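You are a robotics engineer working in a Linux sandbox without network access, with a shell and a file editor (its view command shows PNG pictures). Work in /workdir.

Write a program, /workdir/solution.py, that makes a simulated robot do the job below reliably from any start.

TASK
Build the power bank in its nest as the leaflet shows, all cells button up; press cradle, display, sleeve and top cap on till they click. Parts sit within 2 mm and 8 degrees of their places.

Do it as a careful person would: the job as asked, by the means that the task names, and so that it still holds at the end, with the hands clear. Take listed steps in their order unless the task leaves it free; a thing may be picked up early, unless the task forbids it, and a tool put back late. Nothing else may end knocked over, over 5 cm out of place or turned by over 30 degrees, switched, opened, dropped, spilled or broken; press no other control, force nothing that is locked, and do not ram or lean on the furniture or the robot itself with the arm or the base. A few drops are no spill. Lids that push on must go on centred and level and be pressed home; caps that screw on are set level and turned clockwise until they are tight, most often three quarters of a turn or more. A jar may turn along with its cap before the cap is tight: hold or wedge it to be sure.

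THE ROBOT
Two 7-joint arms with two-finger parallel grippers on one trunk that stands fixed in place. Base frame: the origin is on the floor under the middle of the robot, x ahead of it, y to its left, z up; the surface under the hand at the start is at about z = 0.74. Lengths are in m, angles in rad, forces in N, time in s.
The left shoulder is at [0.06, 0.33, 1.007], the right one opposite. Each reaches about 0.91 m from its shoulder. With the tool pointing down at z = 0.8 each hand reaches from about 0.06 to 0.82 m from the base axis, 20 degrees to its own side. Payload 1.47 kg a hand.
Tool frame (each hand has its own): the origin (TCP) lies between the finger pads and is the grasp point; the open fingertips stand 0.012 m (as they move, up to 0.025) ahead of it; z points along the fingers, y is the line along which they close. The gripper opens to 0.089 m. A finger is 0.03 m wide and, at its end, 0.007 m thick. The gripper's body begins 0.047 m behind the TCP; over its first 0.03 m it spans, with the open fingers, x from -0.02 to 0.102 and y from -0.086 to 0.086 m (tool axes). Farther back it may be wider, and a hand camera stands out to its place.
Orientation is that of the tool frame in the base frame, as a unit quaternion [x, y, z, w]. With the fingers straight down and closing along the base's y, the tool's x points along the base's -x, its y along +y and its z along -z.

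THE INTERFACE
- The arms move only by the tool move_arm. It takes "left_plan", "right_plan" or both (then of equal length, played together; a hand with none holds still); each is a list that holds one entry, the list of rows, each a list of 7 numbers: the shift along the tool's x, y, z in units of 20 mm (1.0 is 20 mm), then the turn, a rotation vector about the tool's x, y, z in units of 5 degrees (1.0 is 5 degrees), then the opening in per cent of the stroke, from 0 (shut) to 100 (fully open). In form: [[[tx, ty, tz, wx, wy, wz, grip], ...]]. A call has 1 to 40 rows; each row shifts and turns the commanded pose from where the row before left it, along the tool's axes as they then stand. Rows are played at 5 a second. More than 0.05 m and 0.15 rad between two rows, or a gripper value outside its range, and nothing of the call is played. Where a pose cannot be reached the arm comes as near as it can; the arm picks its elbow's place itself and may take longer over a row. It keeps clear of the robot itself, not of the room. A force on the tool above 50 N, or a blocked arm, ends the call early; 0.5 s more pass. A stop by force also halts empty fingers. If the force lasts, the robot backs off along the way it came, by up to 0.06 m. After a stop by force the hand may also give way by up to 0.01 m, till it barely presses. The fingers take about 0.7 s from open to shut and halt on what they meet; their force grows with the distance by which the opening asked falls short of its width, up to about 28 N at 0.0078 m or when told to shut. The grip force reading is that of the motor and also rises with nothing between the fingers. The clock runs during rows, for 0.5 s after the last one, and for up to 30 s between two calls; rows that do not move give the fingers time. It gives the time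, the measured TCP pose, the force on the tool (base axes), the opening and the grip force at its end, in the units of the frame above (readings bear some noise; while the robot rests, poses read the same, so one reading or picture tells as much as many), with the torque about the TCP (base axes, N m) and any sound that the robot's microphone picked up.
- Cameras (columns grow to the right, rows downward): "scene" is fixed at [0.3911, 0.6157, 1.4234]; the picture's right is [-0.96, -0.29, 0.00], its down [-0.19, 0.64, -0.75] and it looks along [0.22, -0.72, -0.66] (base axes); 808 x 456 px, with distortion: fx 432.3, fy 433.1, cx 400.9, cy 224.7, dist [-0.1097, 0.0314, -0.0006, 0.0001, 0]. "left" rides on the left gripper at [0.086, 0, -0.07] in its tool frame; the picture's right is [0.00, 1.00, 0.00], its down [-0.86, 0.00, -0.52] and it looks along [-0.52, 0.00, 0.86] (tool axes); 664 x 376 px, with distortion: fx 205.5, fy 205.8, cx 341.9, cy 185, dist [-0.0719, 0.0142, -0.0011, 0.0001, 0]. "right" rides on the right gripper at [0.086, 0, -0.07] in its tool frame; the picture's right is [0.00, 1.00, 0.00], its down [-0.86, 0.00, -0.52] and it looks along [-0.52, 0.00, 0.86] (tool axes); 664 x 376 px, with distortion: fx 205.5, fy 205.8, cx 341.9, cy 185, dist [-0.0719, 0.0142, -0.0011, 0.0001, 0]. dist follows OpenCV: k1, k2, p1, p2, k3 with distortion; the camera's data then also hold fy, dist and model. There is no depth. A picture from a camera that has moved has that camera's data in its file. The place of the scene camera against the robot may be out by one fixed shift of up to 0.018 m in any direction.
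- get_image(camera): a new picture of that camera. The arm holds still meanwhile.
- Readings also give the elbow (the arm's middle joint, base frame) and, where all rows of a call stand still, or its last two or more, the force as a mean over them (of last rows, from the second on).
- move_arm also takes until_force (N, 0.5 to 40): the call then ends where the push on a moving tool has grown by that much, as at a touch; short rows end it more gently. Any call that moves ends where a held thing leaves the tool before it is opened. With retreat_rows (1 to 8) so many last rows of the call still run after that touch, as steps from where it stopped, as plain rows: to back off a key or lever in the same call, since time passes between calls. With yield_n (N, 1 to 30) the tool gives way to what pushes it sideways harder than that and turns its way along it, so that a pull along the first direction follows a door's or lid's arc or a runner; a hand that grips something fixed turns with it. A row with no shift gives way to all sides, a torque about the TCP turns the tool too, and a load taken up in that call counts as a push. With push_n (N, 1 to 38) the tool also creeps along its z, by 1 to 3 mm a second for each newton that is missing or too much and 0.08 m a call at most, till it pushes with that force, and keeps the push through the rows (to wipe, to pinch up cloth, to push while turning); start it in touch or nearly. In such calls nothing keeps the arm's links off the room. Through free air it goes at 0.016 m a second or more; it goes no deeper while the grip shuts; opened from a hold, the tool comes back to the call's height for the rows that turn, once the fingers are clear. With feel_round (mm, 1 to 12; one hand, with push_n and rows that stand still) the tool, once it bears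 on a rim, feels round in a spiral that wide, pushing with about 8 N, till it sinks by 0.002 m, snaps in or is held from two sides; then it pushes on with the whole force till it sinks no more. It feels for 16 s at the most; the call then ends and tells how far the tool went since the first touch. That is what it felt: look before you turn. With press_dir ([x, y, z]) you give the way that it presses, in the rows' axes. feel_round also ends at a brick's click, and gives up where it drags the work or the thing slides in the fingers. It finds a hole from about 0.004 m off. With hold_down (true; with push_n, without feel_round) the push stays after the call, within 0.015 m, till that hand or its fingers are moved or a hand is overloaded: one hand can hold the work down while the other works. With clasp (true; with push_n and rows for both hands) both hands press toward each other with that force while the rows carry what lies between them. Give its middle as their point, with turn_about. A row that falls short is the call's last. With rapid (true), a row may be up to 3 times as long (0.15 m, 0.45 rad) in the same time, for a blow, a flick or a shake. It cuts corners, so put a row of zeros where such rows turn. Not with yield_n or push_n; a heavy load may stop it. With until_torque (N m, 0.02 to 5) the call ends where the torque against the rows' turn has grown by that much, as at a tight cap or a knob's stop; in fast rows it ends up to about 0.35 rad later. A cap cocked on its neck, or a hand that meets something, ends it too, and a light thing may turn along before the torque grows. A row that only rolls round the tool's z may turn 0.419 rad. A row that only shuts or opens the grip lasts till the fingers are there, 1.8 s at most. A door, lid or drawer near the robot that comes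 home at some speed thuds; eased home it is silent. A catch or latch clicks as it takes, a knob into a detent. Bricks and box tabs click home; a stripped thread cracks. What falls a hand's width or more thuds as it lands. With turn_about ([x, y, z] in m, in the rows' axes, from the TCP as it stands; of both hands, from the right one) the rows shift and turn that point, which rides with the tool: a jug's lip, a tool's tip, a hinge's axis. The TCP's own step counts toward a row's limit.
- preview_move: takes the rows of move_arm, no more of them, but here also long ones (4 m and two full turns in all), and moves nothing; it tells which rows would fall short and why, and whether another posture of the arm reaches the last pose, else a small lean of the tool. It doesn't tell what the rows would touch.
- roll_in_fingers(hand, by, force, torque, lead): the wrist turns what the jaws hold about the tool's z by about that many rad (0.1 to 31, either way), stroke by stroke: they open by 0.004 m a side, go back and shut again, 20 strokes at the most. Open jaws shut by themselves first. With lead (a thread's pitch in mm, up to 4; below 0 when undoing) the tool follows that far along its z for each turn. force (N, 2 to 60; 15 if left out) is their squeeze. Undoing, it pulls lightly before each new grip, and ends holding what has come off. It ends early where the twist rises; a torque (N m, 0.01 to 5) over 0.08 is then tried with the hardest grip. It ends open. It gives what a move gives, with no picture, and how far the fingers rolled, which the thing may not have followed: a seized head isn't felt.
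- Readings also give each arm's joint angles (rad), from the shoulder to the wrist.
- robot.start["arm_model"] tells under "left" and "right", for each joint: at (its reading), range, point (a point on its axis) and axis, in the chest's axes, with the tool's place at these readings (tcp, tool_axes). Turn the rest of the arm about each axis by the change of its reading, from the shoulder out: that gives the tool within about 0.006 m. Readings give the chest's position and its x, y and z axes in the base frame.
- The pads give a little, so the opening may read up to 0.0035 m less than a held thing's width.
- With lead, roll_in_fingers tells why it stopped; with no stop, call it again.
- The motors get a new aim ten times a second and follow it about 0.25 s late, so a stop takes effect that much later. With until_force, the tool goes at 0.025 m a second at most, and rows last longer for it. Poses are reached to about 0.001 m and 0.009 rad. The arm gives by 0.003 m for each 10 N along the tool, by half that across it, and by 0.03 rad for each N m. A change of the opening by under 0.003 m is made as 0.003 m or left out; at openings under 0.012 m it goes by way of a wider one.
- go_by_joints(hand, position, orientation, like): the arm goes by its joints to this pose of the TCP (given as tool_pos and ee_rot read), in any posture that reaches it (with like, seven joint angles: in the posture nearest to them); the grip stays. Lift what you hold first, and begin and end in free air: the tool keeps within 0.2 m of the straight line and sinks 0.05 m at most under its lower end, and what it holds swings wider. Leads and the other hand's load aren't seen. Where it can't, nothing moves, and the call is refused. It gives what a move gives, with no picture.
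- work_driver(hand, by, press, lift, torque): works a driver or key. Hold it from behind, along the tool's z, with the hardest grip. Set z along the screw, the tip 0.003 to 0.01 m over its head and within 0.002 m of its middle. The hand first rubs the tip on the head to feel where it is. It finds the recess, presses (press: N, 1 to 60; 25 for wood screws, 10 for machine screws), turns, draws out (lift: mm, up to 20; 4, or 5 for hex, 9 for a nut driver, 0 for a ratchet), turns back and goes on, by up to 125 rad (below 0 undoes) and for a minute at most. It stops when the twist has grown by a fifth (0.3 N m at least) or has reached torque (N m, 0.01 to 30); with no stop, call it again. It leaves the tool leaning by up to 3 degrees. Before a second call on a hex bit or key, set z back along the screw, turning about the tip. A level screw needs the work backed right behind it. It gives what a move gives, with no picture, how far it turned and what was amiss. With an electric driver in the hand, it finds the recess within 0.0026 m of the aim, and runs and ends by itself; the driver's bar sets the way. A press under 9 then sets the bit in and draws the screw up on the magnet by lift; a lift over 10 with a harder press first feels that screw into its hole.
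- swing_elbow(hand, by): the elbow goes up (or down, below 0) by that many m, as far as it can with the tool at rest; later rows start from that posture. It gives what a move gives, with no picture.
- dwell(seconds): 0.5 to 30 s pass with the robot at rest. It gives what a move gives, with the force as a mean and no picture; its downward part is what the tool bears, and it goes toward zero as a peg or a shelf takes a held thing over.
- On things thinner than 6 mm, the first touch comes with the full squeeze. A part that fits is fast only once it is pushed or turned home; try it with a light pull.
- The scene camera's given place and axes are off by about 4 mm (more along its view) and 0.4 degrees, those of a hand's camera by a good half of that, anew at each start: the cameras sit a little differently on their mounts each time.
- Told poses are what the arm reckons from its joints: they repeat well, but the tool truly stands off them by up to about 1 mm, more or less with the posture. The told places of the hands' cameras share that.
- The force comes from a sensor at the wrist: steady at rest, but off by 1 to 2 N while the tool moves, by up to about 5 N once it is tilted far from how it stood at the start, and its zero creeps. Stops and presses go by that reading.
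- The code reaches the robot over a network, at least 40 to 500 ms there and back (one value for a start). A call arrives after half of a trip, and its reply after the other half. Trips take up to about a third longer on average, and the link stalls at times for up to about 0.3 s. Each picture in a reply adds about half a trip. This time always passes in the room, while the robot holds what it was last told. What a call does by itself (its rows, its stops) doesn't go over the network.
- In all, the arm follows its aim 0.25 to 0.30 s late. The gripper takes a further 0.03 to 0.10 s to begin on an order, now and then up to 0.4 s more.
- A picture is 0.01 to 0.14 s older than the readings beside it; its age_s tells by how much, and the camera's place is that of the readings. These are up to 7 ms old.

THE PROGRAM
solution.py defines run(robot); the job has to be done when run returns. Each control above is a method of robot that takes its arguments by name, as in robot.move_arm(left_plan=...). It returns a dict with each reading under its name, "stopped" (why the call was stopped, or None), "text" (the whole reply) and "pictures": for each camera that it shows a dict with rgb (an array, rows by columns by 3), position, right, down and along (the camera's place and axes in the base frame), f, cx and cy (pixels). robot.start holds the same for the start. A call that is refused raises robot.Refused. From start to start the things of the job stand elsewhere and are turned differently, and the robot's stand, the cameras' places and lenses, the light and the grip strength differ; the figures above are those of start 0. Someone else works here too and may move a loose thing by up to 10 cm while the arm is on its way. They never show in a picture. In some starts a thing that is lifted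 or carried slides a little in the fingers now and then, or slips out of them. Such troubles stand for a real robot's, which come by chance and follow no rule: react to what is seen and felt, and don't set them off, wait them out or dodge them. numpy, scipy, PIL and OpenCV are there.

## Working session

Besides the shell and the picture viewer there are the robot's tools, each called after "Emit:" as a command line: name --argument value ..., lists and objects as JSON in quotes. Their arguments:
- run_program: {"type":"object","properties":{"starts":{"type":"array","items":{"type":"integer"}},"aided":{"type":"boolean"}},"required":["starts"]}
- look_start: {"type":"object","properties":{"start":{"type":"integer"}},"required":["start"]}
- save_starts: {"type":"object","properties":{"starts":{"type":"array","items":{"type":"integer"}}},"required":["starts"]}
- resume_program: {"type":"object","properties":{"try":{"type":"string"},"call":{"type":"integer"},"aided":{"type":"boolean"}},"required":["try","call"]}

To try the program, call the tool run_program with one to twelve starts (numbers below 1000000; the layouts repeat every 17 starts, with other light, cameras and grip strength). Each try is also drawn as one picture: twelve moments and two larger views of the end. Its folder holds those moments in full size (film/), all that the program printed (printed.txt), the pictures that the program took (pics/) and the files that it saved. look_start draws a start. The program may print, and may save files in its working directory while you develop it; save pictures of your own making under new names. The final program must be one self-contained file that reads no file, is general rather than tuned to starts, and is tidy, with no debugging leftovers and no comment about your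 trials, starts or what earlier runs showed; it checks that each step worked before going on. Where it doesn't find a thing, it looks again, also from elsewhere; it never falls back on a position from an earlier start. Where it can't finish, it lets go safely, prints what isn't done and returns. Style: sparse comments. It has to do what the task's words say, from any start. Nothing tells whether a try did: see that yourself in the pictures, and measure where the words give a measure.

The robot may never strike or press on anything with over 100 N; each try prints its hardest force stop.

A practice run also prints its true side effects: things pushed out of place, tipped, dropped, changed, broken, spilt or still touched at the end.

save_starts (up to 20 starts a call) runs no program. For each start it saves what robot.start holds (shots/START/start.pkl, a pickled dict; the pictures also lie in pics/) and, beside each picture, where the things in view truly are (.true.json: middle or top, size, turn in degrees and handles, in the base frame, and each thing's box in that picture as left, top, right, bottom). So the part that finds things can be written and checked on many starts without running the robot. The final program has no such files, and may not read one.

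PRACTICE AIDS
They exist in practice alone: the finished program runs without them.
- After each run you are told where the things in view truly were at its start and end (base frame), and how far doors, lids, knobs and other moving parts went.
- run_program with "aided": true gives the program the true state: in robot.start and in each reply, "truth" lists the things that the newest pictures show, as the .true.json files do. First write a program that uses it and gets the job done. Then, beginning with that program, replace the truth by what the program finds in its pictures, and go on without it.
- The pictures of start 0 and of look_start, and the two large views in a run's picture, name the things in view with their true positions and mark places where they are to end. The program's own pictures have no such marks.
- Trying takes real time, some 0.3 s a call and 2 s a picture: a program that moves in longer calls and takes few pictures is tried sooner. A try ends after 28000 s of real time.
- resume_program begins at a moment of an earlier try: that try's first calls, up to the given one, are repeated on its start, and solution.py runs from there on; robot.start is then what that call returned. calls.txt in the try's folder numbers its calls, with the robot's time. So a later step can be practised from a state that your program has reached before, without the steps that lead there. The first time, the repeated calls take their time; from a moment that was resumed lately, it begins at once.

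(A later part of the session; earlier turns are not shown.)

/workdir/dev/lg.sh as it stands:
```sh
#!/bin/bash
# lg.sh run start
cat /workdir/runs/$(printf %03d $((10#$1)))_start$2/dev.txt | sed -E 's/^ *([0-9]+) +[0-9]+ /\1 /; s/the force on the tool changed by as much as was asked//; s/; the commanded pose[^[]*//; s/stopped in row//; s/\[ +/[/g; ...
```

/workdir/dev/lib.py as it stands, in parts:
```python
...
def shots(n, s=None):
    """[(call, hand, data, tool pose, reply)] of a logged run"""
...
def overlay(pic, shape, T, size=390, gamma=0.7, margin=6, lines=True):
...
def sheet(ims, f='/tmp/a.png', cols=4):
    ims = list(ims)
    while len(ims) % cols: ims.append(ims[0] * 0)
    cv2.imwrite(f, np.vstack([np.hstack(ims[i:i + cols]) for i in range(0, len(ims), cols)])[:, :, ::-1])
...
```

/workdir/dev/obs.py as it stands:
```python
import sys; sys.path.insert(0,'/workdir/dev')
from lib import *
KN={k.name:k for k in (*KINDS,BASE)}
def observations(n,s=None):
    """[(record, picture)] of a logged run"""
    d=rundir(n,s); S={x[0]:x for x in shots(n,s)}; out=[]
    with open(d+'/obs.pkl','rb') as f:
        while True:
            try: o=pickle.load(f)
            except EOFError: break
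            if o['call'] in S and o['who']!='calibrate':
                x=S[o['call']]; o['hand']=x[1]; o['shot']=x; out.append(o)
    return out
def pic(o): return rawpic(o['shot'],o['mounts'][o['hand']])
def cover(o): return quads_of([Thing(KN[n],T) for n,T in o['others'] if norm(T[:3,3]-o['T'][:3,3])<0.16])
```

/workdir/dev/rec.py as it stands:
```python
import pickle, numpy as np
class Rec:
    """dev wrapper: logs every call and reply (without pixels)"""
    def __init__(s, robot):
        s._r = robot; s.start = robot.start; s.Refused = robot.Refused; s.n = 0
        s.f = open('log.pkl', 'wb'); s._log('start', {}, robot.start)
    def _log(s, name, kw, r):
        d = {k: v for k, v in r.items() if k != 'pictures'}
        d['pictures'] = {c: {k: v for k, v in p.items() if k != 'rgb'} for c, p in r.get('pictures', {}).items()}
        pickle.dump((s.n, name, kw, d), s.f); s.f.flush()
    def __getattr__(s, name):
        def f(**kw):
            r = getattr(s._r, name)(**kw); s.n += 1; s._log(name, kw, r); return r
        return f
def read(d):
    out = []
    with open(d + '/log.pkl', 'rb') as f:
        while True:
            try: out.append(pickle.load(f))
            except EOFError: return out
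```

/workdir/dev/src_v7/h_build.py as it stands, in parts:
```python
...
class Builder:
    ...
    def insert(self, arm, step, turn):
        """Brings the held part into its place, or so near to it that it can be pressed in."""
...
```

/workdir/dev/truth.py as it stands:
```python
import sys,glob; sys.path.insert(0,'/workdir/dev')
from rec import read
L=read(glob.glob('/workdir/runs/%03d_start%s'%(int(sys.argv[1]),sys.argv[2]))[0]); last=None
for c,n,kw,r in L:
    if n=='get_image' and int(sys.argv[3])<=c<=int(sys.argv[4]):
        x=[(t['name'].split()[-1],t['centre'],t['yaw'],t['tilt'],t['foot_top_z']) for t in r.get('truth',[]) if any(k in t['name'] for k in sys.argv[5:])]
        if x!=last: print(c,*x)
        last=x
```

Emit:
run_program --starts '[71,75,81,82,83,84,85,86,87,88,89,90]' --aided true

```text
start 71: the program ran to its end; ended at 993 s after 589 calls; force stops 0; side effects: none; picture: runs/033_start71/film.png
truly, at the start (base frame, m): contact plate middle [0.495, 0.095, 0.755], turned -90.0 degrees; lithium cell middle [0.571, 0.04, 0.778], turned -30.0 degrees; lithium cell middle [0.548, 0.088, 0.778], turned -88.0 degrees; lithium cell middle [0.699, 0.077, 0.778], turned -116.0 degrees; lithium cell middle [0.622, -0.334, 0.778], turned 42.0 degrees; lithium cell middle [0.69, 0.004, 0.778], turned 117.0 degrees; lithium cell middle [0.564, -0.166, 0.778], turned 149.0 degrees; lithium cell middle [0.614, -0.187, 0.778], turned 80.0 degrees; lithium cell middle [0.581, -0.42, 0.749], turned 177.0 degrees; cell spacer middle [0.65, 0.095, 0.756], turned -90.0 degrees; contact bar middle [0.485, 0.22, 0.758], turned -90.0 degrees; contact bar middle [0.53, 0.22, 0.758], turned -90.0 degrees; charging board middle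 [0.6, 0.22, 0.76], turned -90.0 degrees; power button cap middle [0.723, 0.01, 0.751], turned 56.0 degrees; cell cradle middle [0.68, -0.083, 0.76], turned 179.0 degrees; charge display middle [0.718, 0.318, 0.745], turned 83.0 degrees
truly, at the end (base frame, m): charging board middle [0.57, -0.034, 0.837], turned -90.0 degrees; charge display middle [0.57, -0.04, 0.838], turned -91.0 degrees; metal sleeve middle [0.57, -0.034, 0.797], turned 90.0 degrees; top cap middle [0.57, -0.034, 0.841], turned -90.0 degrees
the cell slipped out of the fingers; looking again
the power bank is built

start 75: the program ran to its end; ended at 764 s after 470 calls; force stops 0; side effects: none; picture: runs/033_start75/film.png
truly, at the start (base frame, m): contact plate middle [0.495, 0.195, 0.755], turned -90.0 degrees; lithium cell middle [0.682, 0.147, 0.778], turned -170.0 degrees; lithium cell middle [0.608, -0.038, 0.778], turned 54.0 degrees; lithium cell middle [0.589, -0.134, 0.778], turned 159.0 degrees; lithium cell middle [0.584, -0.18, 0.778], turned 116.0 degrees; lithium cell middle [0.7, 0.183, 0.778], turned 116.0 degrees; lithium cell middle [0.737, -0.041, 0.778], turned -132.0 degrees; lithium cell middle [0.619, -0.009, 0.778], turned 18.0 degrees; lithium cell middle [0.719, -0.256, 0.778], turned 4.0 degrees; cell spacer middle [0.613, 0.215, 0.756], turned -32.0 degrees; contact bar middle [0.485, 0.32, 0.758], turned -90.0 degrees; contact bar middle [0.53, 0.32, 0.758], turned -90.0 degrees; charging board middle [0.6, 0.32, 0.76], turned -90.0 degrees; power button cap middle [0.617, 0.107, 0.751], turned -55.0 degrees; cell cradle middle [0.696, 0.073, 0.76], turned 7.0 degrees; charge display middle [0.641, 0.4, 0.751], turned -166.0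 degrees
truly, at the end (base frame, m): charging board middle [0.57, 0.065, 0.837], turned -90.0 degrees; power button cap middle [0.571, 0.036, 0.838], turned -129.0 degrees; charge display middle [0.57, 0.059, 0.838], turned 90.0 degrees; metal sleeve middle [0.57, 0.065, 0.797], turned 91.0 degrees; top cap middle [0.57, 0.065, 0.841], turned -89.0 degrees
the power bank is built

start 81: the program ran to its end; ended at 978 s after 557 calls; force stops 0; side effects: none; picture: runs/033_start81/film.png
truly, at the start (base frame, m): contact plate middle [0.545, 0.045, 0.755], turned -90.0 degrees; lithium cell middle [0.626, -0.19, 0.778], turned 23.0 degrees; lithium cell middle [0.64, -0.249, 0.778], turned -82.0 degrees; lithium cell middle [0.759, -0.131, 0.778], turned 54.0 degrees; lithium cell middle [0.643, -0.392, 0.778], turned -3.0 degrees; lithium cell middle [0.707, -0.073, 0.778], turned -50.0 degrees; lithium cell middle [0.66, -0.301, 0.778], turned -15.0 degrees; lithium cell middle [0.716, -0.017, 0.778], turned 75.0 degrees; lithium cell middle [0.783, -0.321, 0.778], turned -123.0 degrees; cell spacer middle [0.744, 0.064, 0.756], turned -115.0 degrees; contact bar middle [0.535, 0.17, 0.758], turned -90.0 degrees; contact bar middle [0.58, 0.17, 0.758], turned -90.0 degrees; charging board middle [0.65, 0.17, 0.76], turned -90.0 degrees; power button cap middle [0.775, -0.034, 0.751], turned 33.0 degrees; cell cradle middle [0.644, 0.072, 0.76], turned -101.0 degrees; charge display middle [0.727, 0.233, 0.751], turned -86.0 degrees
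truly, at the end (base frame, m): lithium cell middle [0.63, -0.115, 0.791], turned 0.0 degrees; lithium cell middle [0.61, -0.115, 0.791], turned -113.0 degrees; cell spacer middle [0.619, -0.085, 0.825], turned -90.0 degrees; charging board middle [0.619, -0.085, 0.837], turned -90.0 degrees; cell cradle middle [0.62, -0.085, 0.77], turned -90.0 degrees; charge display middle [0.619, -0.091, 0.838], turned -90.0 degrees; metal sleeve middle [0.62, -0.085, 0.797], turned 90.0 degrees; top cap middle [0.62, -0.085, 0.841], turned -90.0 degrees
the sleeve slipped out of the fingers; looking again
the sleeve slipped out of the fingers; looking again
the power bank is built

start 82: the program ran to its end; ended at 451 s after 252 calls; force stops 0; side effects: none; picture: runs/033_start82/film.png
truly, at the start (base frame, m): contact plate middle [0.495, 0.095, 0.755], turned -90.0 degrees; lithium cell middle [0.734, 0.079, 0.778], turned -127.0 degrees; lithium cell middle [0.725, -0.051, 0.778], turned 130.0 degrees; lithium cell middle [0.58, -0.126, 0.778], turned 54.0 degrees; lithium cell middle [0.7, -0.343, 0.778], turned -163.0 degrees; lithium cell middle [0.622, -0.258, 0.778], turned -154.0 degrees; lithium cell middle [0.718, -0.104, 0.778], turned 72.0 degrees; lithium cell middle [0.636, 0.022, 0.778], turned -157.0 degrees; lithium cell middle [0.754, -0.324, 0.772], turned 111.0 degrees; cell spacer middle [0.634, -0.055, 0.756], turned 89.0 degrees; contact bar middle [0.485, 0.22, 0.758], turned -90.0 degrees; contact bar middle [0.53, 0.22, 0.758], turned -90.0 degrees; charging board middle [0.6, 0.22, 0.76], turned -90.0 degrees; power button cap middle [0.581, 0.159, 0.751], turned -46.0 degrees; cell cradle middle [0.57, 0.095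, 0.76], turned -90.0 degrees; charge display middle [0.579, 0.302, 0.751], turned -42.0 degrees
truly, at the end (base frame, m): contact plate middle [0.527, 0.062, 0.75], turned -93.0 degrees; lithium cell middle [0.734, 0.079, 0.778], turned -127.0 degrees; lithium cell middle [0.725, -0.051, 0.778], turned 130.0 degrees; lithium cell middle [0.58, -0.126, 0.778], turned 54.0 degrees; lithium cell middle [0.7, -0.343, 0.778], turned -163.0 degrees; lithium cell middle [0.718, -0.104, 0.778], turned 72.0 degrees; lithium cell middle [0.636, 0.022, 0.778], turned -157.0 degrees; cell spacer middle [0.634, -0.055, 0.756], turned 89.0 degrees; contact bar middle [0.485, 0.22, 0.758], turned -90.0 degrees; contact bar middle [0.53, 0.22, 0.758], turned -90.0 degrees; charging board middle [0.6, 0.22, 0.76], turned -90.0 degrees; power button cap middle [0.581, 0.159, 0.751], turned -46.0 degrees; cell cradle middle [0.571, 0.095, 0.76], turned -90.0 degrees; charge display middle [0.579, 0.302, 0.751], turned -42.0 degrees; metal sleeve middle [0.455, -0.175, 0.769], turned 88.0 degrees; top cap middle [0.527, -0.23, 0.752], turned 101.0 degrees
the contact plate slipped out of the fingers; looking again
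the contact plate cannot be taken hold of; looking again
the contact plate cannot be taken hold of; looking again
the contact plate cannot be taken hold of; looking again
the contact plate cannot be taken hold of; looking again
the contact plate cannot be taken hold of; looking again
the contact plate cannot be taken hold of; looking again
the contact plate cannot be taken hold of; looking again
not done: contact plate, cradle, cell, cell, cell, cell, cell, cell, cell, cell, spacer, contact bar, contact bar, charging board, display, button, sleeve, top cap

start 83: the program ran to its end; ended at 1226 s after 662 calls; force stops 0; side effects: none; picture: runs/033_start83/film.png
truly, at the start (base frame, m): contact plate middle [0.495, 0.195, 0.755], turned -90.0 degrees; lithium cell middle [0.554, -0.087, 0.778], turned 111.0 degrees; lithium cell middle [0.692, 0.014, 0.778], turned 92.0 degrees; lithium cell middle [0.562, -0.051, 0.778], turned 162.0 degrees; lithium cell middle [0.739, -0.176, 0.778], turned -146.0 degrees; lithium cell middle [0.59, -0.089, 0.778], turned 86.0 degrees; lithium cell middle [0.731, -0.029, 0.778], turned 20.0 degrees; lithium cell middle [0.629, 0.1, 0.778], turned 104.0 degrees; lithium cell middle [0.647, -0.199, 0.778], turned -46.0 degrees; cell spacer middle [0.712, 0.144, 0.756], turned -71.0 degrees; contact bar middle [0.485, 0.32, 0.758], turned -90.0 degrees; contact bar middle [0.53, 0.32, 0.758], turned -90.0 degrees; charging board middle [0.6, 0.32, 0.76], turned -90.0 degrees; power button cap middle [0.727, 0.067, 0.751], turned 55.0 degrees; cell cradle middle [0.57, 0.195, 0.76], turned -90.0 degrees; charge display middle [0.72, 0.367, 0.751], turned 115.0 degrees
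truly, at the end (base frame, m): charging board middle [0.57, 0.066, 0.837], turned -90.0 degrees; charge display middle [0.57, 0.06, 0.838], turned 90.0 degrees; metal sleeve middle [0.57, 0.065, 0.797], turned 91.0 degrees; top cap middle [0.57, 0.065, 0.842], turned -89.0 degrees
the top cap is not home; looking again
the spacer is not to be seen in the nest; looking again
the spacer is not to be seen in the nest; looking again
the spacer is not to be seen in the nest; looking again
the spacer is not to be seen in the nest; looking again
the spacer is not to be seen in the nest; looking again
the spacer is not to be seen in the nest; looking again
the spacer is not to be seen in the nest; looking again
not done: top cap

start 84: the program ran to its end; ended at 717 s after 435 calls; force stops 0; side effects: none; picture: runs/033_start84/film.png
truly, at the start (base frame, m): contact plate middle [0.545, 0.195, 0.755], turned -90.0 degrees; lithium cell middle [0.746, 0.195, 0.778], turned -103.0 degrees; lithium cell middle [0.625, -0.087, 0.778], turned -12.0 degrees; lithium cell middle [0.778, 0.019, 0.778], turned -60.0 degrees; lithium cell middle [0.765, -0.252, 0.778], turned 154.0 degrees; lithium cell middle [0.731, 0.01, 0.778], turned -119.0 degrees; lithium cell middle [0.783, 0.107, 0.778], turned 99.0 degrees; lithium cell middle [0.615, -0.009, 0.778], turned -135.0 degrees; lithium cell middle [0.685, -0.257, 0.778], turned -172.0 degrees; cell spacer middle [0.709, 0.097, 0.756], turned 156.0 degrees; contact bar middle [0.535, 0.32, 0.758], turned -90.0 degrees; contact bar middle [0.58, 0.32, 0.758], turned -90.0 degrees; charging board middle [0.65, 0.32, 0.76], turned -90.0 degrees; power button cap middle [0.66, 0.19, 0.751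], turned 173.0 degrees; cell cradle middle [0.62, 0.195, 0.76], turned -90.0 degrees; charge display middle [0.707, 0.4, 0.751], turned -37.0 degrees
truly, at the end (base frame, m): charging board middle [0.62, 0.065, 0.837], turned -90.0 degrees; power button cap middle [0.62, 0.036, 0.838], turned 135.0 degrees; charge display middle [0.621, 0.059, 0.838], turned -89.0 degrees; metal sleeve middle [0.62, 0.065, 0.797], turned 90.0 degrees; top cap middle [0.62, 0.065, 0.841], turned -90.0 degrees
the power bank is built

start 85: the program ran to its end; ended at 843 s after 447 calls; force stops 0; side effects: none; picture: runs/033_start85/film.png
truly, at the start (base frame, m): contact plate middle [0.545, 0.095, 0.755], turned -90.0 degrees; lithium cell middle [0.636, -0.116, 0.778], turned -35.0 degrees; lithium cell middle [0.765, -0.083, 0.778], turned 90.0 degrees; lithium cell middle [0.702, -0.06, 0.778], turned 75.0 degrees; lithium cell middle [0.727, -0.321, 0.778], turned -96.0 degrees; lithium cell middle [0.611, -0.195, 0.778], turned 100.0 degrees; lithium cell middle [0.675, -0.224, 0.778], turned -164.0 degrees; lithium cell middle [0.777, -0.048, 0.778], turned -34.0 degrees; lithium cell middle [0.688, -0.343, 0.778], turned 12.0 degrees; cell spacer middle [0.702, 0.056, 0.756], turned 105.0 degrees; contact bar middle [0.535, 0.22, 0.758], turned -90.0 degrees; contact bar middle [0.58, 0.22, 0.758], turned -90.0 degrees; charging board middle [0.65, 0.22, 0.76], turned -90.0 degrees; cell cradle middle [0.62, 0.095, 0.76], turned -90.0 degrees; charge display middle [0.626, 0.318, 0.745], turned 22.0 degrees; metal sleeve middle [0.503, -0.089, 0.769], turned 53.0 degrees
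truly, at the end (base frame, m): cell cradle middle [0.62, -0.035, 0.77], turned -90.0 degrees; charge display middle [0.62, -0.041, 0.838], turned 90.0 degrees; metal sleeve middle [0.62, -0.035, 0.797], turned 91.0 degrees; top cap middle [0.62, -0.035, 0.841], turned -89.0 degrees
the power bank is built

start 86: the program ran to its end; ended at 1289 s after 953 calls; force stops 0; side effects: none; picture: runs/033_start86/film.png
truly, at the start (base frame, m): contact plate middle [0.495, 0.145, 0.755], turned -90.0 degrees; lithium cell middle [0.621, -0.125, 0.778], turned 166.0 degrees; lithium cell middle [0.732, 0.035, 0.778], turned -177.0 degrees; lithium cell middle [0.568, -0.186, 0.778], turned -28.0 degrees; lithium cell middle [0.73, -0.246, 0.778], turned 179.0 degrees; lithium cell middle [0.729, -0.12, 0.778], turned 6.0 degrees; lithium cell middle [0.621, -0.05, 0.778], turned 30.0 degrees; lithium cell middle [0.61, -0.183, 0.778], turned 137.0 degrees; lithium cell middle [0.685, -0.253, 0.778], turned 20.0 degrees; cell spacer middle [0.671, 0.054, 0.756], turned -60.0 degrees; contact bar middle [0.485, 0.27, 0.758], turned -90.0 degrees; contact bar middle [0.53, 0.27, 0.758], turned -90.0 degrees; charging board middle [0.6, 0.27, 0.76], turned -90.0 degrees; power button cap middle [0.733, 0.192, 0.751], turned 35.0 degrees; cell cradle middle [0.65, 0.159, 0.76], turned 111.0 degrees; charge display middle [0.652, 0.362, 0.749], turned -114.0 degrees
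truly, at the end (base frame, m): lithium cell middle [0.56, 0.046, 0.791], turned 162.0 degrees; lithium cell middle [0.581, 0.046, 0.791], turned 180.0 degrees; lithium cell middle [0.561, 0.026, 0.791], turned 66.0 degrees; lithium cell middle [0.56, -0.015, 0.791], turned -135.0 degrees; lithium cell middle [0.56, 0.005, 0.791], turned -49.0 degrees; lithium cell middle [0.581, -0.015, 0.791], turned -24.0 degrees; cell spacer middle [0.571, 0.015, 0.825], turned -90.0 degrees; contact bar middle [0.561, 0.015, 0.828], turned -90.0 degrees; contact bar middle [0.581, 0.015, 0.828], turned -90.0 degrees; charging board middle [0.571, 0.015, 0.837], turned -90.0 degrees; power button cap middle [0.733, 0.192, 0.751], turned 35.0 degrees; cell cradle middle [0.571, 0.015, 0.77], turned 90.0 degrees; charge display middle [0.571, 0.009, 0.838], turned -90.0 degrees; metal sleeve middle [0.505, -0.218, 0.769], turned -68.0 degrees; top cap middle [0.452, -0.1, 0.752], turned -135.0 degrees
the cell slipped out of the fingers; looking again
the display slipped out of the fingers; looking again
the display is not home; looking again
the display is not home; looking again
the display is not home; looking again
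the display is not home; looking again
the display is not home; looking again
the display is not home; looking again
the display is not home; looking again
not done: display, button, sleeve, top cap

start 87: the program ran to its end; ended at 1488 s after 681 calls; force stops 0; side effects: none; picture: runs/033_start87/film.png
truly, at the start (base frame, m): contact plate middle [0.495, 0.145, 0.755], turned -90.0 degrees; lithium cell middle [0.692, -0.018, 0.778], turned 59.0 degrees; lithium cell middle [0.638, -0.025, 0.778], turned -165.0 degrees; lithium cell middle [0.739, 0.033, 0.778], turned 79.0 degrees; lithium cell middle [0.655, -0.304, 0.778], turned 73.0 degrees; lithium cell middle [0.652, 0.022, 0.778], turned -6.0 degrees; lithium cell middle [0.578, -0.098, 0.778], turned -131.0 degrees; lithium cell middle [0.564, -0.142, 0.778], turned -80.0 degrees; lithium cell middle [0.698, -0.239, 0.778], turned -132.0 degrees; cell spacer middle [0.682, 0.112, 0.756], turned -171.0 degrees; contact bar middle [0.485, 0.27, 0.758], turned -90.0 degrees; contact bar middle [0.53, 0.27, 0.758], turned -90.0 degrees; charging board middle [0.6, 0.27, 0.76], turned -90.0 degrees; power button cap middle [0.7, 0.188, 0.751], turned -147.0 degrees; cell cradle middle [0.57, 0.145, 0.76], turned -90.0 degrees; charge display middle [0.555, 0.347, 0.751], turned -56.0 degrees
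truly, at the end (base frame, m): lithium cell middle [0.559, 0.046, 0.791], turned -165.0 degrees; lithium cell middle [0.58, 0.046, 0.791], turned 2.0 degrees; lithium cell middle [0.56, 0.026, 0.791], turned -86.0 degrees; lithium cell middle [0.56, 0.005, 0.791], turned -39.0 degrees; lithium cell middle [0.56, -0.015, 0.791], turned -91.0 degrees; cell spacer middle [0.57, 0.015, 0.825], turned 90.0 degrees; contact bar middle [0.56, 0.015, 0.828], turned -90.0 degrees; charging board middle [0.57, 0.015, 0.837], turned -90.0 degrees; power button cap middle [0.556, 0.187, 0.751], turned -120.0 degrees; cell cradle middle [0.57, 0.015, 0.77], turned -90.0 degrees; charge display middle [0.57, 0.009, 0.838], turned -90.0 degrees; metal sleeve middle [0.456, -0.215, 0.769], turned -121.0 degrees; top cap middle [0.343, 0.068, 0.746], turned 2.0 degrees
the button slipped out of the fingers; looking again
the button has moved; looking again
the button was missed; looking again
the button slipped out of the fingers; looking again
the button slipped out of the fingers; looking again
the button cannot be taken hold of; looking again
the button cannot be taken hold of; looking again
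the button cannot be taken hold of; looking again
not done: button, sleeve, top cap

start 88: the program ran to its end; ended at 1155 s after 691 calls; force stops 0; side effects: none; picture: runs/033_start88/film.png
truly, at the start (base frame, m): contact plate middle [0.495, 0.095, 0.755], turned -90.0 degrees; lithium cell middle [0.571, 0.04, 0.778], turned -30.0 degrees; lithium cell middle [0.548, 0.088, 0.778], turned -88.0 degrees; lithium cell middle [0.699, 0.077, 0.778], turned -116.0 degrees; lithium cell middle [0.622, -0.334, 0.778], turned 42.0 degrees; lithium cell middle [0.69, 0.004, 0.778], turned 117.0 degrees; lithium cell middle [0.564, -0.166, 0.778], turned 149.0 degrees; lithium cell middle [0.614, -0.187, 0.778], turned 80.0 degrees; lithium cell middle [0.581, -0.42, 0.749], turned 177.0 degrees; cell spacer middle [0.65, 0.095, 0.756], turned -90.0 degrees; contact bar middle [0.485, 0.22, 0.758], turned -90.0 degrees; contact bar middle [0.53, 0.22, 0.758], turned -90.0 degrees; charging board middle [0.6, 0.22, 0.76], turned -90.0 degrees; power button cap middle [0.723, 0.01, 0.751], turned 56.0 degrees; cell cradle middle [0.68, -0.083, 0.76], turned 179.0 degrees; charge display middle [0.718, 0.318, 0.745], turned 83.0 degrees
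truly, at the end (base frame, m): charging board middle [0.57, -0.035, 0.837], turned -90.0 degrees; power button cap middle [0.57, -0.064, 0.838], turned 12.0 degrees; charge display middle [0.57, -0.041, 0.838], turned -90.0 degrees; metal sleeve middle [0.57, -0.035, 0.797], turned 90.0 degrees; top cap middle [0.57, -0.035, 0.842], turned -90.0 degrees
the top cap is not home; looking again
the spacer is not to be seen in the nest; looking again
the spacer is not to be seen in the nest; looking again
the spacer is not to be seen in the nest; looking again
the spacer is not to be seen in the nest; looking again
the spacer is not to be seen in the nest; looking again
the spacer is not to be seen in the nest; looking again
the spacer is not to be seen in the nest; looking again
not done: top cap

start 89: the program ran to its end; ended at 995 s after 688 calls; force stops 0; side effects: none; picture: runs/033_start89/film.png
truly, at the start (base frame, m): contact plate middle [0.545, 0.045, 0.755], turned -90.0 degrees; lithium cell middle [0.775, -0.095, 0.778], turned 146.0 degrees; lithium cell middle [0.761, -0.001, 0.778], turned -5.0 degrees; lithium cell middle [0.786, -0.193, 0.778], turned -55.0 degrees; lithium cell middle [0.692, -0.359, 0.778], turned 8.0 degrees; lithium cell middle [0.753, -0.134, 0.778], turned 126.0 degrees; lithium cell middle [0.623, -0.222, 0.778], turned 160.0 degrees; lithium cell middle [0.718, -0.127, 0.778], turned 13.0 degrees; lithium cell middle [0.606, -0.321, 0.778], turned -102.0 degrees; cell spacer middle [0.747, 0.129, 0.756], turned -40.0 degrees; contact bar middle [0.535, 0.17, 0.758], turned -90.0 degrees; contact bar middle [0.58, 0.17, 0.758], turned -90.0 degrees; charging board middle [0.65, 0.17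, 0.76], turned -90.0 degrees; power button cap middle [0.688, -0.081, 0.751], turned 153.0 degrees; cell cradle middle [0.642, 0.059, 0.76], turned 158.0 degrees; charge display middle [0.646, 0.236, 0.751], turned 112.0 degrees
truly, at the end (base frame, m): charging board middle [0.62, -0.086, 0.837], turned -90.0 degrees; power button cap middle [0.62, -0.114, 0.838], turned 67.0 degrees; charge display middle [0.62, -0.092, 0.838], turned 90.0 degrees; metal sleeve middle [0.62, -0.085, 0.797], turned 90.0 degrees; top cap middle [0.619, -0.085, 0.842], turned -90.0 degrees
the cradle slipped out of the fingers; looking again
the top cap is not home; looking again
the spacer is not to be seen in the nest; looking again
the spacer is not to be seen in the nest; looking again
the spacer is not to be seen in the nest; looking again
the spacer is not to be seen in the nest; looking again
the spacer is not to be seen in the nest; looking again
the spacer is not to be seen in the nest; looking again
the spacer is not to be seen in the nest; looking again
not done: top cap

start 90: the program ran to its end; ended at 1030 s after 597 calls; force stops 0; side effects: none; picture: runs/033_start90/film.png
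truly, at the start (base frame, m): contact plate middle [0.495, 0.145, 0.755], turned -90.0 degrees; lithium cell middle [0.629, 0.067, 0.778], turned -111.0 degrees; lithium cell middle [0.655, 0.01, 0.778], turned 27.0 degrees; lithium cell middle [0.578, -0.192, 0.778], turned 16.0 degrees; lithium cell middle [0.595, -0.284, 0.778], turned 51.0 degrees; lithium cell middle [0.621, -0.038, 0.778], turned -157.0 degrees; lithium cell middle [0.721, 0.029, 0.778], turned 168.0 degrees; lithium cell middle [0.734, -0.133, 0.778], turned -132.0 degrees; lithium cell middle [0.701, -0.251, 0.778], turned -141.0 degrees; cell spacer middle [0.654, 0.119, 0.756], turned -8.0 degrees; contact bar middle [0.485, 0.27, 0.758], turned -90.0 degrees; contact bar middle [0.53, 0.27, 0.758], turned -90.0 degrees; charging board middle [0.6, 0.27, 0.76], turned -90.0 degrees; power button cap middle [0.7, 0.206, 0.751], turned 96.0 degrees; cell cradle middle [0.57, 0.145, 0.76], turned -90.0 degrees; charge display middle [0.724, 0.284, 0.751], turned 171.0 degrees
truly, at the end (base frame, m): charging board middle [0.57, 0.015, 0.837], turned -90.0 degrees; power button cap middle [0.57, -0.014, 0.838], turned 49.0 degrees; charge display middle [0.57, 0.009, 0.838], turned 90.0 degrees; metal sleeve middle [0.57, 0.015, 0.797], turned 90.0 degrees; top cap middle [0.57, 0.015, 0.841], turned -90.0 degrees
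the contact plate slipped out of the fingers; looking again
the cell slipped out of the fingers; looking again
the power bank is built
```

```bash
cd /workdir; for s in 83 88 89; do W=110 dev/lg.sh 33 $s | awk '/STEP 17/{f=1} f' | grep -v "in hand\|last look\|sight\|grasp\|gripped" | head -26 | awk '/push/{n++; l=$0; next} {if(n){print n" x",l; n=0}; print}'; echo; done; for s in 71 75 81 84 85 90; do W=110 dev/lg.sh 33 $s | awk '/STEP 17/{f=1} f' | grep "inspect\|TOUCH\|RUB\|push" | awk '/push/{n++; l=$0; next} {print} END{print n" x",l}'; done
```

```text
435 == STEP 17 top cap cpu 77
449 track spacer 0.45 [0.24 -0.45 0.05 -0.48] [0.49 0.63 0.56]
451 lower [0.22 -0.45 3.82] [0. 0.2 0.4]
452 FEEL [-0.78 0.85 1.72] [0.7 -1.6 3.7] 
454 track spacer 0.57 [1.39 1.12 -0. 0.2] [1.87 1.76 0.76]
454 inspect top cap 0.53 [-0.48 -1.8 1.8 0.12 1.77 0.08] 0.36
457 track spacer 0.56 [0.27 0.15 0. 0.08] [2.14 1.91 0.85]
457 inspect top cap 0.56 [-2.19 -1.96 1.72 0.21 0.02 -0.02] 0.41
457 TROUBLE the top cap is not home
483 == STEP 17 top cap cpu 83
486 track spacer 0.0 [-0. 0. 0. 0.] [2.14 1.91 0.85]
486 TROUBLE the spacer is not to be seen in the nest
512 == STEP 17 top cap cpu 85
515 track spacer 0.0 [-0. 0. 0. 0.] [2.14 1.91 0.85]
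515 TROUBLE the spacer is not to be seen in the nest
541 == STEP 17 top cap cpu 86
544 track spacer 0.0 [-0. 0. 0. 0.] [2.14 1.91 0.85]
544 TROUBLE the spacer is not to be seen in the nest
570 == STEP 17 top cap cpu 88
573 track spacer 0.0 [-0. 0. 0. 0.] [2.14 1.91 0.85]
573 TROUBLE the spacer is not to be seen in the nest
599 == STEP 17 top cap cpu 89
602 track spacer 0.0 [-0. 0. 0. 0.] [2.14 1.91 0.85]
602 TROUBLE the spacer is not to be seen in the nest
628 == STEP 17 top cap cpu 90
631 track spacer 0.0 [-0. 0. 0. 0.] [2.14 1.91 0.85]

453 == STEP 17 top cap cpu 102
467 set down [0.02 -0.36 0.37] [-0.6 0.3 0.5]
468 == STEP 17 top cap cpu 121
480 track spacer 0.44 [0.18 -0.31 0. 0.05] [0.83 -0.51 -0.07]
482 lower [0.27 0.36 1.88] [0.3 0.7 1.2]
484 track spacer 0.45 [-1.56 0.56 -0.02 0.02] [-0.73 0.06 -0.05]
484 inspect top cap 0.53 [1.06 -0.49 1.92 -0.38 0.22 -0.03] 0.48
486 track spacer 0.56 [-0.56 1.44 -0. -0.15] [-1.28 1.5 -0.21]
486 inspect top cap 0.54 [1.49 -2.01 2.15 -0.19 0.34 0.12] 0.41
486 TROUBLE the top cap is not home
512 == STEP 17 top cap cpu 128
515 track spacer 0.0 [0. 0. 0. -0.] [-1.28 1.5 -0.21]
515 TROUBLE the spacer is not to be seen in the nest
541 == STEP 17 top cap cpu 129
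544 track spacer 0.0 [0. 0. 0. -0.] [-1.28 1.5 -0.21]
544 TROUBLE the spacer is not to be seen in the nest
570 == STEP 17 top cap cpu 130
573 track spacer 0.0 [0. 0. 0. -0.] [-1.28 1.5 -0.21]
573 TROUBLE the spacer is not to be seen in the nest
599 == STEP 17 top cap cpu 132
602 track spacer 0.0 [0. 0. 0. -0.] [-1.28 1.5 -0.21]
602 TROUBLE the spacer is not to be seen in the nest
628 == STEP 17 top cap cpu 133
631 track spacer 0.0 [0. 0. 0. -0.] [-1.28 1.5 -0.21]
631 TROUBLE the spacer is not to be seen in the nest
657 == STEP 17 top cap cpu 135

459 == STEP 17 top cap cpu 90
475 track spacer 0.46 [-0.3 0.07 -0.03 0.15] [-0.64 0.55 -0.71]
477 lower [0.34 0.52 4.12] [-1.1 0.2 0.8]
478 FEEL [-1.66 -1.68 1.92] [0.7 1.7 1.5] ): it sank and bears again, or is held fro
480 track spacer 0.56 [-0.77 0.38 -0. 0.15] [-1.4 0.94 -0.56]
480 inspect top cap 0.55 [-0.16 -1.58 1.8 -0.22 -2.08 0.11] 0.39
483 track spacer 0.56 [-0.02 0.08 -0. 0.12] [-1.42 1.03 -0.44]
483 inspect top cap 0.59 [2.22 -1.52 1.37 -0.19 -0.02 0.23] 0.43
483 TROUBLE the top cap is not home
509 == STEP 17 top cap cpu 96
512 track spacer 0.0 [-0. -0. 0. 0.] [-1.42 1.03 -0.44]
512 TROUBLE the spacer is not to be seen in the nest
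538 == STEP 17 top cap cpu 97
541 track spacer 0.0 [-0. -0. 0. 0.] [-1.42 1.03 -0.44]
541 TROUBLE the spacer is not to be seen in the nest
567 == STEP 17 top cap cpu 99
570 track spacer 0.0 [-0. -0. 0. 0.] [-1.42 1.03 -0.44]
570 TROUBLE the spacer is not to be seen in the nest
596 == STEP 17 top cap cpu 100
599 track spacer 0.0 [-0. -0. 0. 0.] [-1.42 1.03 -0.44]
599 TROUBLE the spacer is not to be seen in the nest
625 == STEP 17 top cap cpu 101
628 track spacer 0.0 [-0. -0. 0. 0.] [-1.42 1.03 -0.44]
628 TROUBLE the spacer is not to be seen in the nest
654 == STEP 17 top cap cpu 102
657 track spacer 0.0 [-0. -0. 0. 0.] [-1.42 1.03 -0.44]

578 inspect top cap 0.46 [-0.62 -0.12 1.39 -0.01 -0.05 0.25] 0.38
580 TOUCH [0.27 -0.13 2.05] [-0.1 0. 0.5]
5 x 585 push [570.3 -34.8 3.05] 0.5 [1. 0.3 21.5] 1 
459 inspect top cap 0.53 [0.73 -1.44 1.35 0.26 1.79 0.25] 0.46
462 TOUCH [-0.13 -0.17 1.84] [0.4 0.5 0.9]
4 x 466 push [570.48 64.2 2.94] 0.0 [-1.4 1.2 18.2] 1 
545 inspect top cap 0.63 [-0.62 -0.53 1.69 0.06 -0.54 -0.22] 0.57
548 TOUCH [0.12 0.07 1.67] [-0.5 0.6 0.6]
5 x 553 push [619.2 -84.3 3.07] 0.4 [-0.9 0.7 21.6] 1 
420 inspect top cap 0.63 [-0.12 -0.91 2.03 -0.05 -0.44 -0.17] 0.59
423 inspect top cap 0.53 [-0.41 -0.99 2.09 -0.16 -0.61 -0.33] 0.54
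425 TOUCH [0.88 0.45 2.02] [-0.2 0.1 0.3]
6 x 431 push [619.78 65.99 2.92] 0.4 [0. 0.4 25.7] 1 
434 inspect top cap 0.53 [-0.24 -1.49 1.74 -0.24 -2.18 0.45] 0.37
437 TOUCH [0.38 0.27 1.77] [-0.3 -0.6 -0.5]
6 x 443 push [619.6 -32.5 2.87] 0.2 [-0.1 -0.2 24.1] 1 
584 inspect top cap 0.57 [-1.04 -0.89 2.08 0.05 -0.43 -0.09] 0.51
586 inspect top cap 0.47 [-1.36 -1.14 1.97 0.2 -0.44 -0.01] 0.44
588 TOUCH [0.07 -0.64 1.82] [0.4 0.6 0.5]
5 x 593 push [570.84 13.95 3.22] 0.3 [-0.2 1.4 22.] 1 
```

```bash
cd /workdir; W=130 dev/lg.sh 33 86 | awk '/STEP 14/{f=1} f' | head -75 | awk '/push/{n++; l=$0; next} {if(n){print n" x",l; n=0}; print}'; python3 dev/truth.py 33 86 380 600 display
```

```text
382 == STEP 14 display cpu 89
382 grasp left direct 3.4 [3.61 0. 30.] 13 14
387 sight display 0.33 [-0.67 -1.1 0.36 0.12 1.7 2.64] [651.24 362.71 745.93] 5.2 2
389 last look 0.3 [-0.72 -0.33 -0.06 -0.06 -0.03 0.75]
394 gripped 14.8 [0.07 1.7 -0.37] [1.2 -0.5 2.5]
397 TROUBLE the display slipped out of the fingers
431 HUNT display True 0.79 [599.67 427.31 745.99] 0 [599.66 427.1 745.9] 0.0
431 == STEP 14 display cpu 97
431 grasp left direct 0.6 [-0. 0. 28.47] 0 14
434 sight display 0.79 [0.29 0.12 -0.01 0. -0. 0.32] [599.84 427.36 745.9] 0.0 1
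436 last look 0.47 [1.92 -0.21 -0.01 0. 0.03 -0.66]
436 BOTH 0.67 [-0.37 -0.06 -1.23 -0.05 1.36 -0.22]
439 gripped 14.0 [0.07 -0.2 -0.03] [-0.1 0. 0.2]
444 in hand display [0.33 0.32 -0.58 -0.56 0.4 0.38 0.36 0.35] SLID [0.02 -0.02 7.65 -0. 0.03 0.]
444 track charging board 0.33 [-0.59 -0.28 0.04 0.5] [0.08 1.02 -0.02]
446 in hand display [0.46 0.43 0.43 0.41 0.22 0.19 0.28 0.22] [-0. 0.03 -0. -0.11 0.03 0.02]
447 lower [-0.18 -0.58 -4.09] [0. 0. 0.1]
1 x 448 push [570.87 10.7 -5.09] 0.0 [0. -0.2 0.1] 0 
452 TOUCH [0.53 -0.38 -0.14] [0.2 -0.2 0.7]
9 x 461 push [571.07 10.4 2.36] 0.5 [-0.2 0.5 42.4] 0 
462 TROUBLE the display is not home
489 == STEP 14 display cpu 99
493 TOUCH [-0.18 0.75 -0.34] [0. -0.6 0.5]
9 x 502 push [570.7 10.5 2.16] 0.9 [-0.2 -1.2 41.4] 0 
503 grasp left direct 2.5 [-0. 0. 30.27] 0 14
511 sight display 0.74 [-0.61 -0.92 0.25 -0.63 -0.89 -0.29] [570.52 10.63 839.36] 1.1 2
513 last look 0.69 [-0.23 0.04 -0. 0.01 -0.01 0.39]
516 gripped 14.0 [0.25 -0.1 0.07] [0.1 -0.2 0.3]
519 in hand display [0.55 0.53 0.52 0.5 0.37 0.35 0.37 0.35] [-0.02 -0.07 0. 0.01 0.05 -0.]
519 track charging board 0.32 [-0.39 -0.12 0.05 -0.] [-0.3 0.9 -0.02]
521 in hand display [0.59 0.57 0.56 0.54 0.49 0.47 0.46 0.45] [-0.09 -0.03 -0. -0.01 0.04 -0.]
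522 lower [0.31 -0.33 2.15] [0. -0.2 0.5]
8 x 530 push [571.07 9.6 -0.85] 0.5 [0.1 -0.6 30.9] 0 
534 TOUCH [0.36 -0.51 -0.14] [-0.2 -0.2 0.7]
9 x 543 push [571.47 9. 2.36] 0.6 [-1.6 0.9 42.7] 0 
544 TROUBLE the display is not home
571 == STEP 14 display cpu 102
575 TOUCH [0.34 0.67 -0.44] [-0.2 -0.5 0.4]
382 ('display', [0.652, 0.362, 0.749], -113.0, 18, [0.74, 0.758])
400 ('display', [0.599, 0.426, 0.745], 34.0, 180, [0.74, 0.75])
444 ('display', [0.572, 0.069, 0.888], -90.0, 179, [0.883, 0.893])
446 ('display', [0.571, 0.009, 0.853], -90.0, 179, [0.848, 0.858])
466 ('display', [0.571, 0.01, 0.838], -90.0, 180, [0.833, 0.843])
509 ('display', [0.57, 0.01, 0.838], -90.0, 180, [0.833, 0.843])
519 ('display', [0.571, 0.07, 0.885], -90.0, 180, [0.88, 0.89])
521 ('display', [0.571, 0.009, 0.845], -90.0, 180, [0.84, 0.85])
548 ('display', [0.57, 0.01, 0.838], -90.0, 180, [0.833, 0.843])
591 ('display', [0.571, 0.009, 0.838], -90.0, 180, [0.833, 0.843])
600 ('display', [0.571, 0.07, 0.885], -90.0, 180, [0.88, 0.89])
```

```bash
cd /workdir; W=130 dev/lg.sh 33 87 | awk '/STEP 15/{f=1} f' | head -48 ; python3 dev/truth.py 33 87 300 700 button;  W=130 dev/lg.sh 33 82 | head -14; python3 dev/truth.py 33 82 40 100 plate
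```

```text
335 == STEP 15 button cpu 54
335 grasp left direct 1.2 [5.66 -5.66 28.31] 0 9
338 sight button 0.77 [-0.57 -1.83 -0. -0. -0. 0.] [699. 187.74 750.54] 0.0 1
340 last look 0.64 [0.14 -0.05 -0. -0.01 -0. -0.]
345 gripped 8.8 [0.04 -0.3 -0.53] [0.1 -0.3 -0.1]
347 >>> heard: thud
347 TROUBLE the button slipped out of the fingers
381 HUNT button True 0.68 [702.97 179.41 749.82] 90 [702.35 179.19 749.79] 90.0
381 == STEP 15 button cpu 65
381 grasp left STAGE 1.2 [0. 22.11 6.] 0 9
384 sight button 0.68 [0.28 -0. 0.19 -0. -0.12 -0.] [702.67 179.12 749.79] 90.0 1
386 last look 0.08 [0.41 -0. 0.24 0. 0. -0.]
386 TROUBLE the button has moved
421 HUNT button True 0.62 [735.81 244.33 748.92] 4 [735.75 244.35 750.54] 0.0
421 == STEP 15 button cpu 93
421 grasp left direct 1.3 [-5.66 -5.66 28.31] 0 9
426 sight button 0.58 [-0.35 -1.03 -0.37 -0.29 -0.24 -0.] [736.24 245.31 750.17] 0.4 2
428 last look 0.44 [-0.45 -0.87 -0.01 0. -0. 0.]
430 gripped 10.5 [0.24 -0.09 -0.1] [0.1 0. -0.3]
431 TROUBLE the button was missed
466 HUNT button True 0.64 [734. 243.95 748.67] 3 [733.96 244.13 749.79] 90.0
466 == STEP 15 button cpu 103
466 grasp left STAGE 2.6 [0. 22.11 6.] 0 9
471 sight button 0.64 [0.16 -0.12 -0.05 -0.59 -0.37 -0.] [733.89 244.01 749.73] 89.4 2
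473 last look 0.53 [-0.51 0.01 -1.12 0.01 0.23 -0.]
473 BOTH 0.6 [-0.21 0.97 -0.1 0.34 0.22 -0.]
477 gripped 8.8 [0.6 0.13 0.28] [0.1 -0.1 -0.2]
480 >>> heard: thud
480 TROUBLE the button slipped out of the fingers
514 HUNT button True 0.67 [695.52 251.48 749.81] 90 [695.79 251.36 749.79] 90.0
514 == STEP 15 button cpu 132
514 grasp left STAGE 1.3 [-0. -22.11 2.] 0 9
517 sight button 0.69 [-0.18 0. 0.34 0. 0.2 -0.] [695.82 251.73 749.79] 90.0 1
519 last look 0.63 [0.82 -0. -0.46 -0.02 0.6 0.]
522 gripped 8.8 [-0.37 -0.12 0.27] [0. -0.2 -0.1]
527 in hand button [0.77 0.73 -0.21 -0.23 0.67 0.64 0.63 0.61] [-0.55 -0.01 -0.04 -0. 0.01 -0.]
529 set down [0.57 0.13 0.26] [0.1 -0.1 0.]
530 == STEP 15 button cpu 153
530 grasp left STAGE 1.1 [-0. -22.11 2.] 0 9
532 sight button 0.66 [0.47 0. -0.36 0. 0.14 -0.] [613.08 167.4 749.79] 90.0 1
534 last look 0.62 [0.06 0.01 0.72 -0.02 -0.16 -0.]
537 gripped 8.8 [0.26 0.17 0.07] [-0.2 -0.1 -0.5]
540 in hand button [0.76 0.74 0.73 0.71 0.71 0.68 0.63 0.6] [0.09 0.02 0.01 0. -0.01 -0.]
542 set down [0.44 -0.09 0.11] [-0.1 0. -0.3]
543 == STEP 15 button cpu 175
543 grasp left STAGE 1.1 [-0. -22.11 2.] 0 9
545 sight button 0.66 [-0.52 0. 0.19 0. 0.22 -0.] [554.04 187.97 749.79] 90.0 1
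547 last look 0.62 [0.1 0.01 0.84 -0. -0.16 -0.]
306 ('cap', [0.7, 0.188, 0.751], -147.0, 0, [0.746, 0.756])
350 ('cap', [0.704, 0.18, 0.751], -157.0, 90, [0.745, 0.756])
386 ('cap', [0.737, 0.245, 0.751], 38.0, 90, [0.744, 0.757])
435 ('cap', [0.735, 0.245, 0.751], 40.0, 90, [0.745, 0.757])
483 ('cap', [0.697, 0.252, 0.751], -33.0, 90, [0.745, 0.756])
527 ('cap', [0.614, 0.169, 0.868], -120.0, 91, [0.862, 0.873])
532 ('cap', [0.614, 0.168, 0.751], -120.0, 90, [0.745, 0.756])
540 ('cap', [0.555, 0.188, 0.869], -120.0, 90, [0.863, 0.874])
545 ('cap', [0.555, 0.188, 0.75], -120.0, 90, [0.745, 0.756])
552 ('cap', [0.555, 0.188, 0.869], -120.0, 90, [0.863, 0.875])
557 ('cap', [0.556, 0.189, 0.751], -120.0, 90, [0.745, 0.756])
565 ('cap', [0.555, 0.188, 0.869], -120.0, 90, [0.863, 0.875])
570 ('cap', [0.556, 0.188, 0.75], -120.0, 90, [0.745, 0.756])
578 ('cap', [0.555, 0.188, 0.87], -120.0, 89, [0.864, 0.876])
583 ('cap', [0.556, 0.187, 0.751], -120.0, 90, [0.745, 0.756])
1 elbow [28.02 -1.78 4.41 107.2 0.11 74.71 -147.59] 
2 elbow [41.6 -15.99 -30.02 122.78 -8.31 71.28 -164.73] 
36 HUNT spacer True 0.79 [634.73 -54.33 755.51] 0 [634.23 -54.52 755.85] 0.0
42 nest right [570.2 -34.55 746.28] -89.92
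50 nest left [569.88 -34.14 745.69] -89.94
50 == STEP 0 contact plate cpu 44
50 grasp left direct 1.7 [-0. 0. 22.23] 0 38
53 sight contact plate 0.79 [-0.92 0.11 0.19 0. -0. -0.14] [495.27 95.05 756.22] 0.0 1
55 last look 0.75 [0.2 -0.03 0.23 0.01 -0.06 -0.02]
58 gripped 38.4 [-0.05 -0.25 0.21] [0.2 -0.2 0.]
60 TROUBLE the contact plate slipped out of the fingers
94 HUNT contact plate True 0.67 [527.52 62.79 750.23] 3 [527.67 62.6 749.61] 3.7
94 == STEP 0 contact plate cpu 66
94 TROUBLE the contact plate cannot be taken hold of
42 ('plate', [0.495, 0.095, 0.755], -90.0, 0, [0.754, 0.757])
63 ('plate', [0.527, 0.062, 0.75], -93.0, 3, [0.746, 0.753])
```

```bash
cd /workdir; cat > /tmp/v.py <<'E'
import sys; sys.path.insert(0,'/workdir/dev')
from obs import *
ims=[]
for s,calls in ((87,(338,384,471,473,517,519,527,532,534,540)),(86,(387,389,434,436,511))):
  seen=set()
  for o in observations(33,s):
    if o['call'] in calls and o['call'] not in seen:
        seen.add(o['call']); p=pic(o); ims.append(overlay(p,KN[o['kind']].shape,o['T'],160,margin=5,lines=False))
for s in (85,84,90):
  for o in observations(33,s):
    if o['kind']=='display' and o['who']=='sight': ims.append(overlay(pic(o),KN[o['kind']].shape,o['T'],160,margin=5,lines=False))
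sheet(ims,cols=6)
a=cv2.imread('/tmp/a.png'); S={x[0]:x for x in shots(33,82)}; b=S[94][2]['rgb'][:,:,::-1][0:240,180:500]
cv2.imwrite('/tmp/a.png',np.hstack([a,np.vstack([b,S[91][2]['rgb'][:,:,::-1][0:240,180:500]])]))
E
python3 /tmp/v.py
```

```text
(no output)
```

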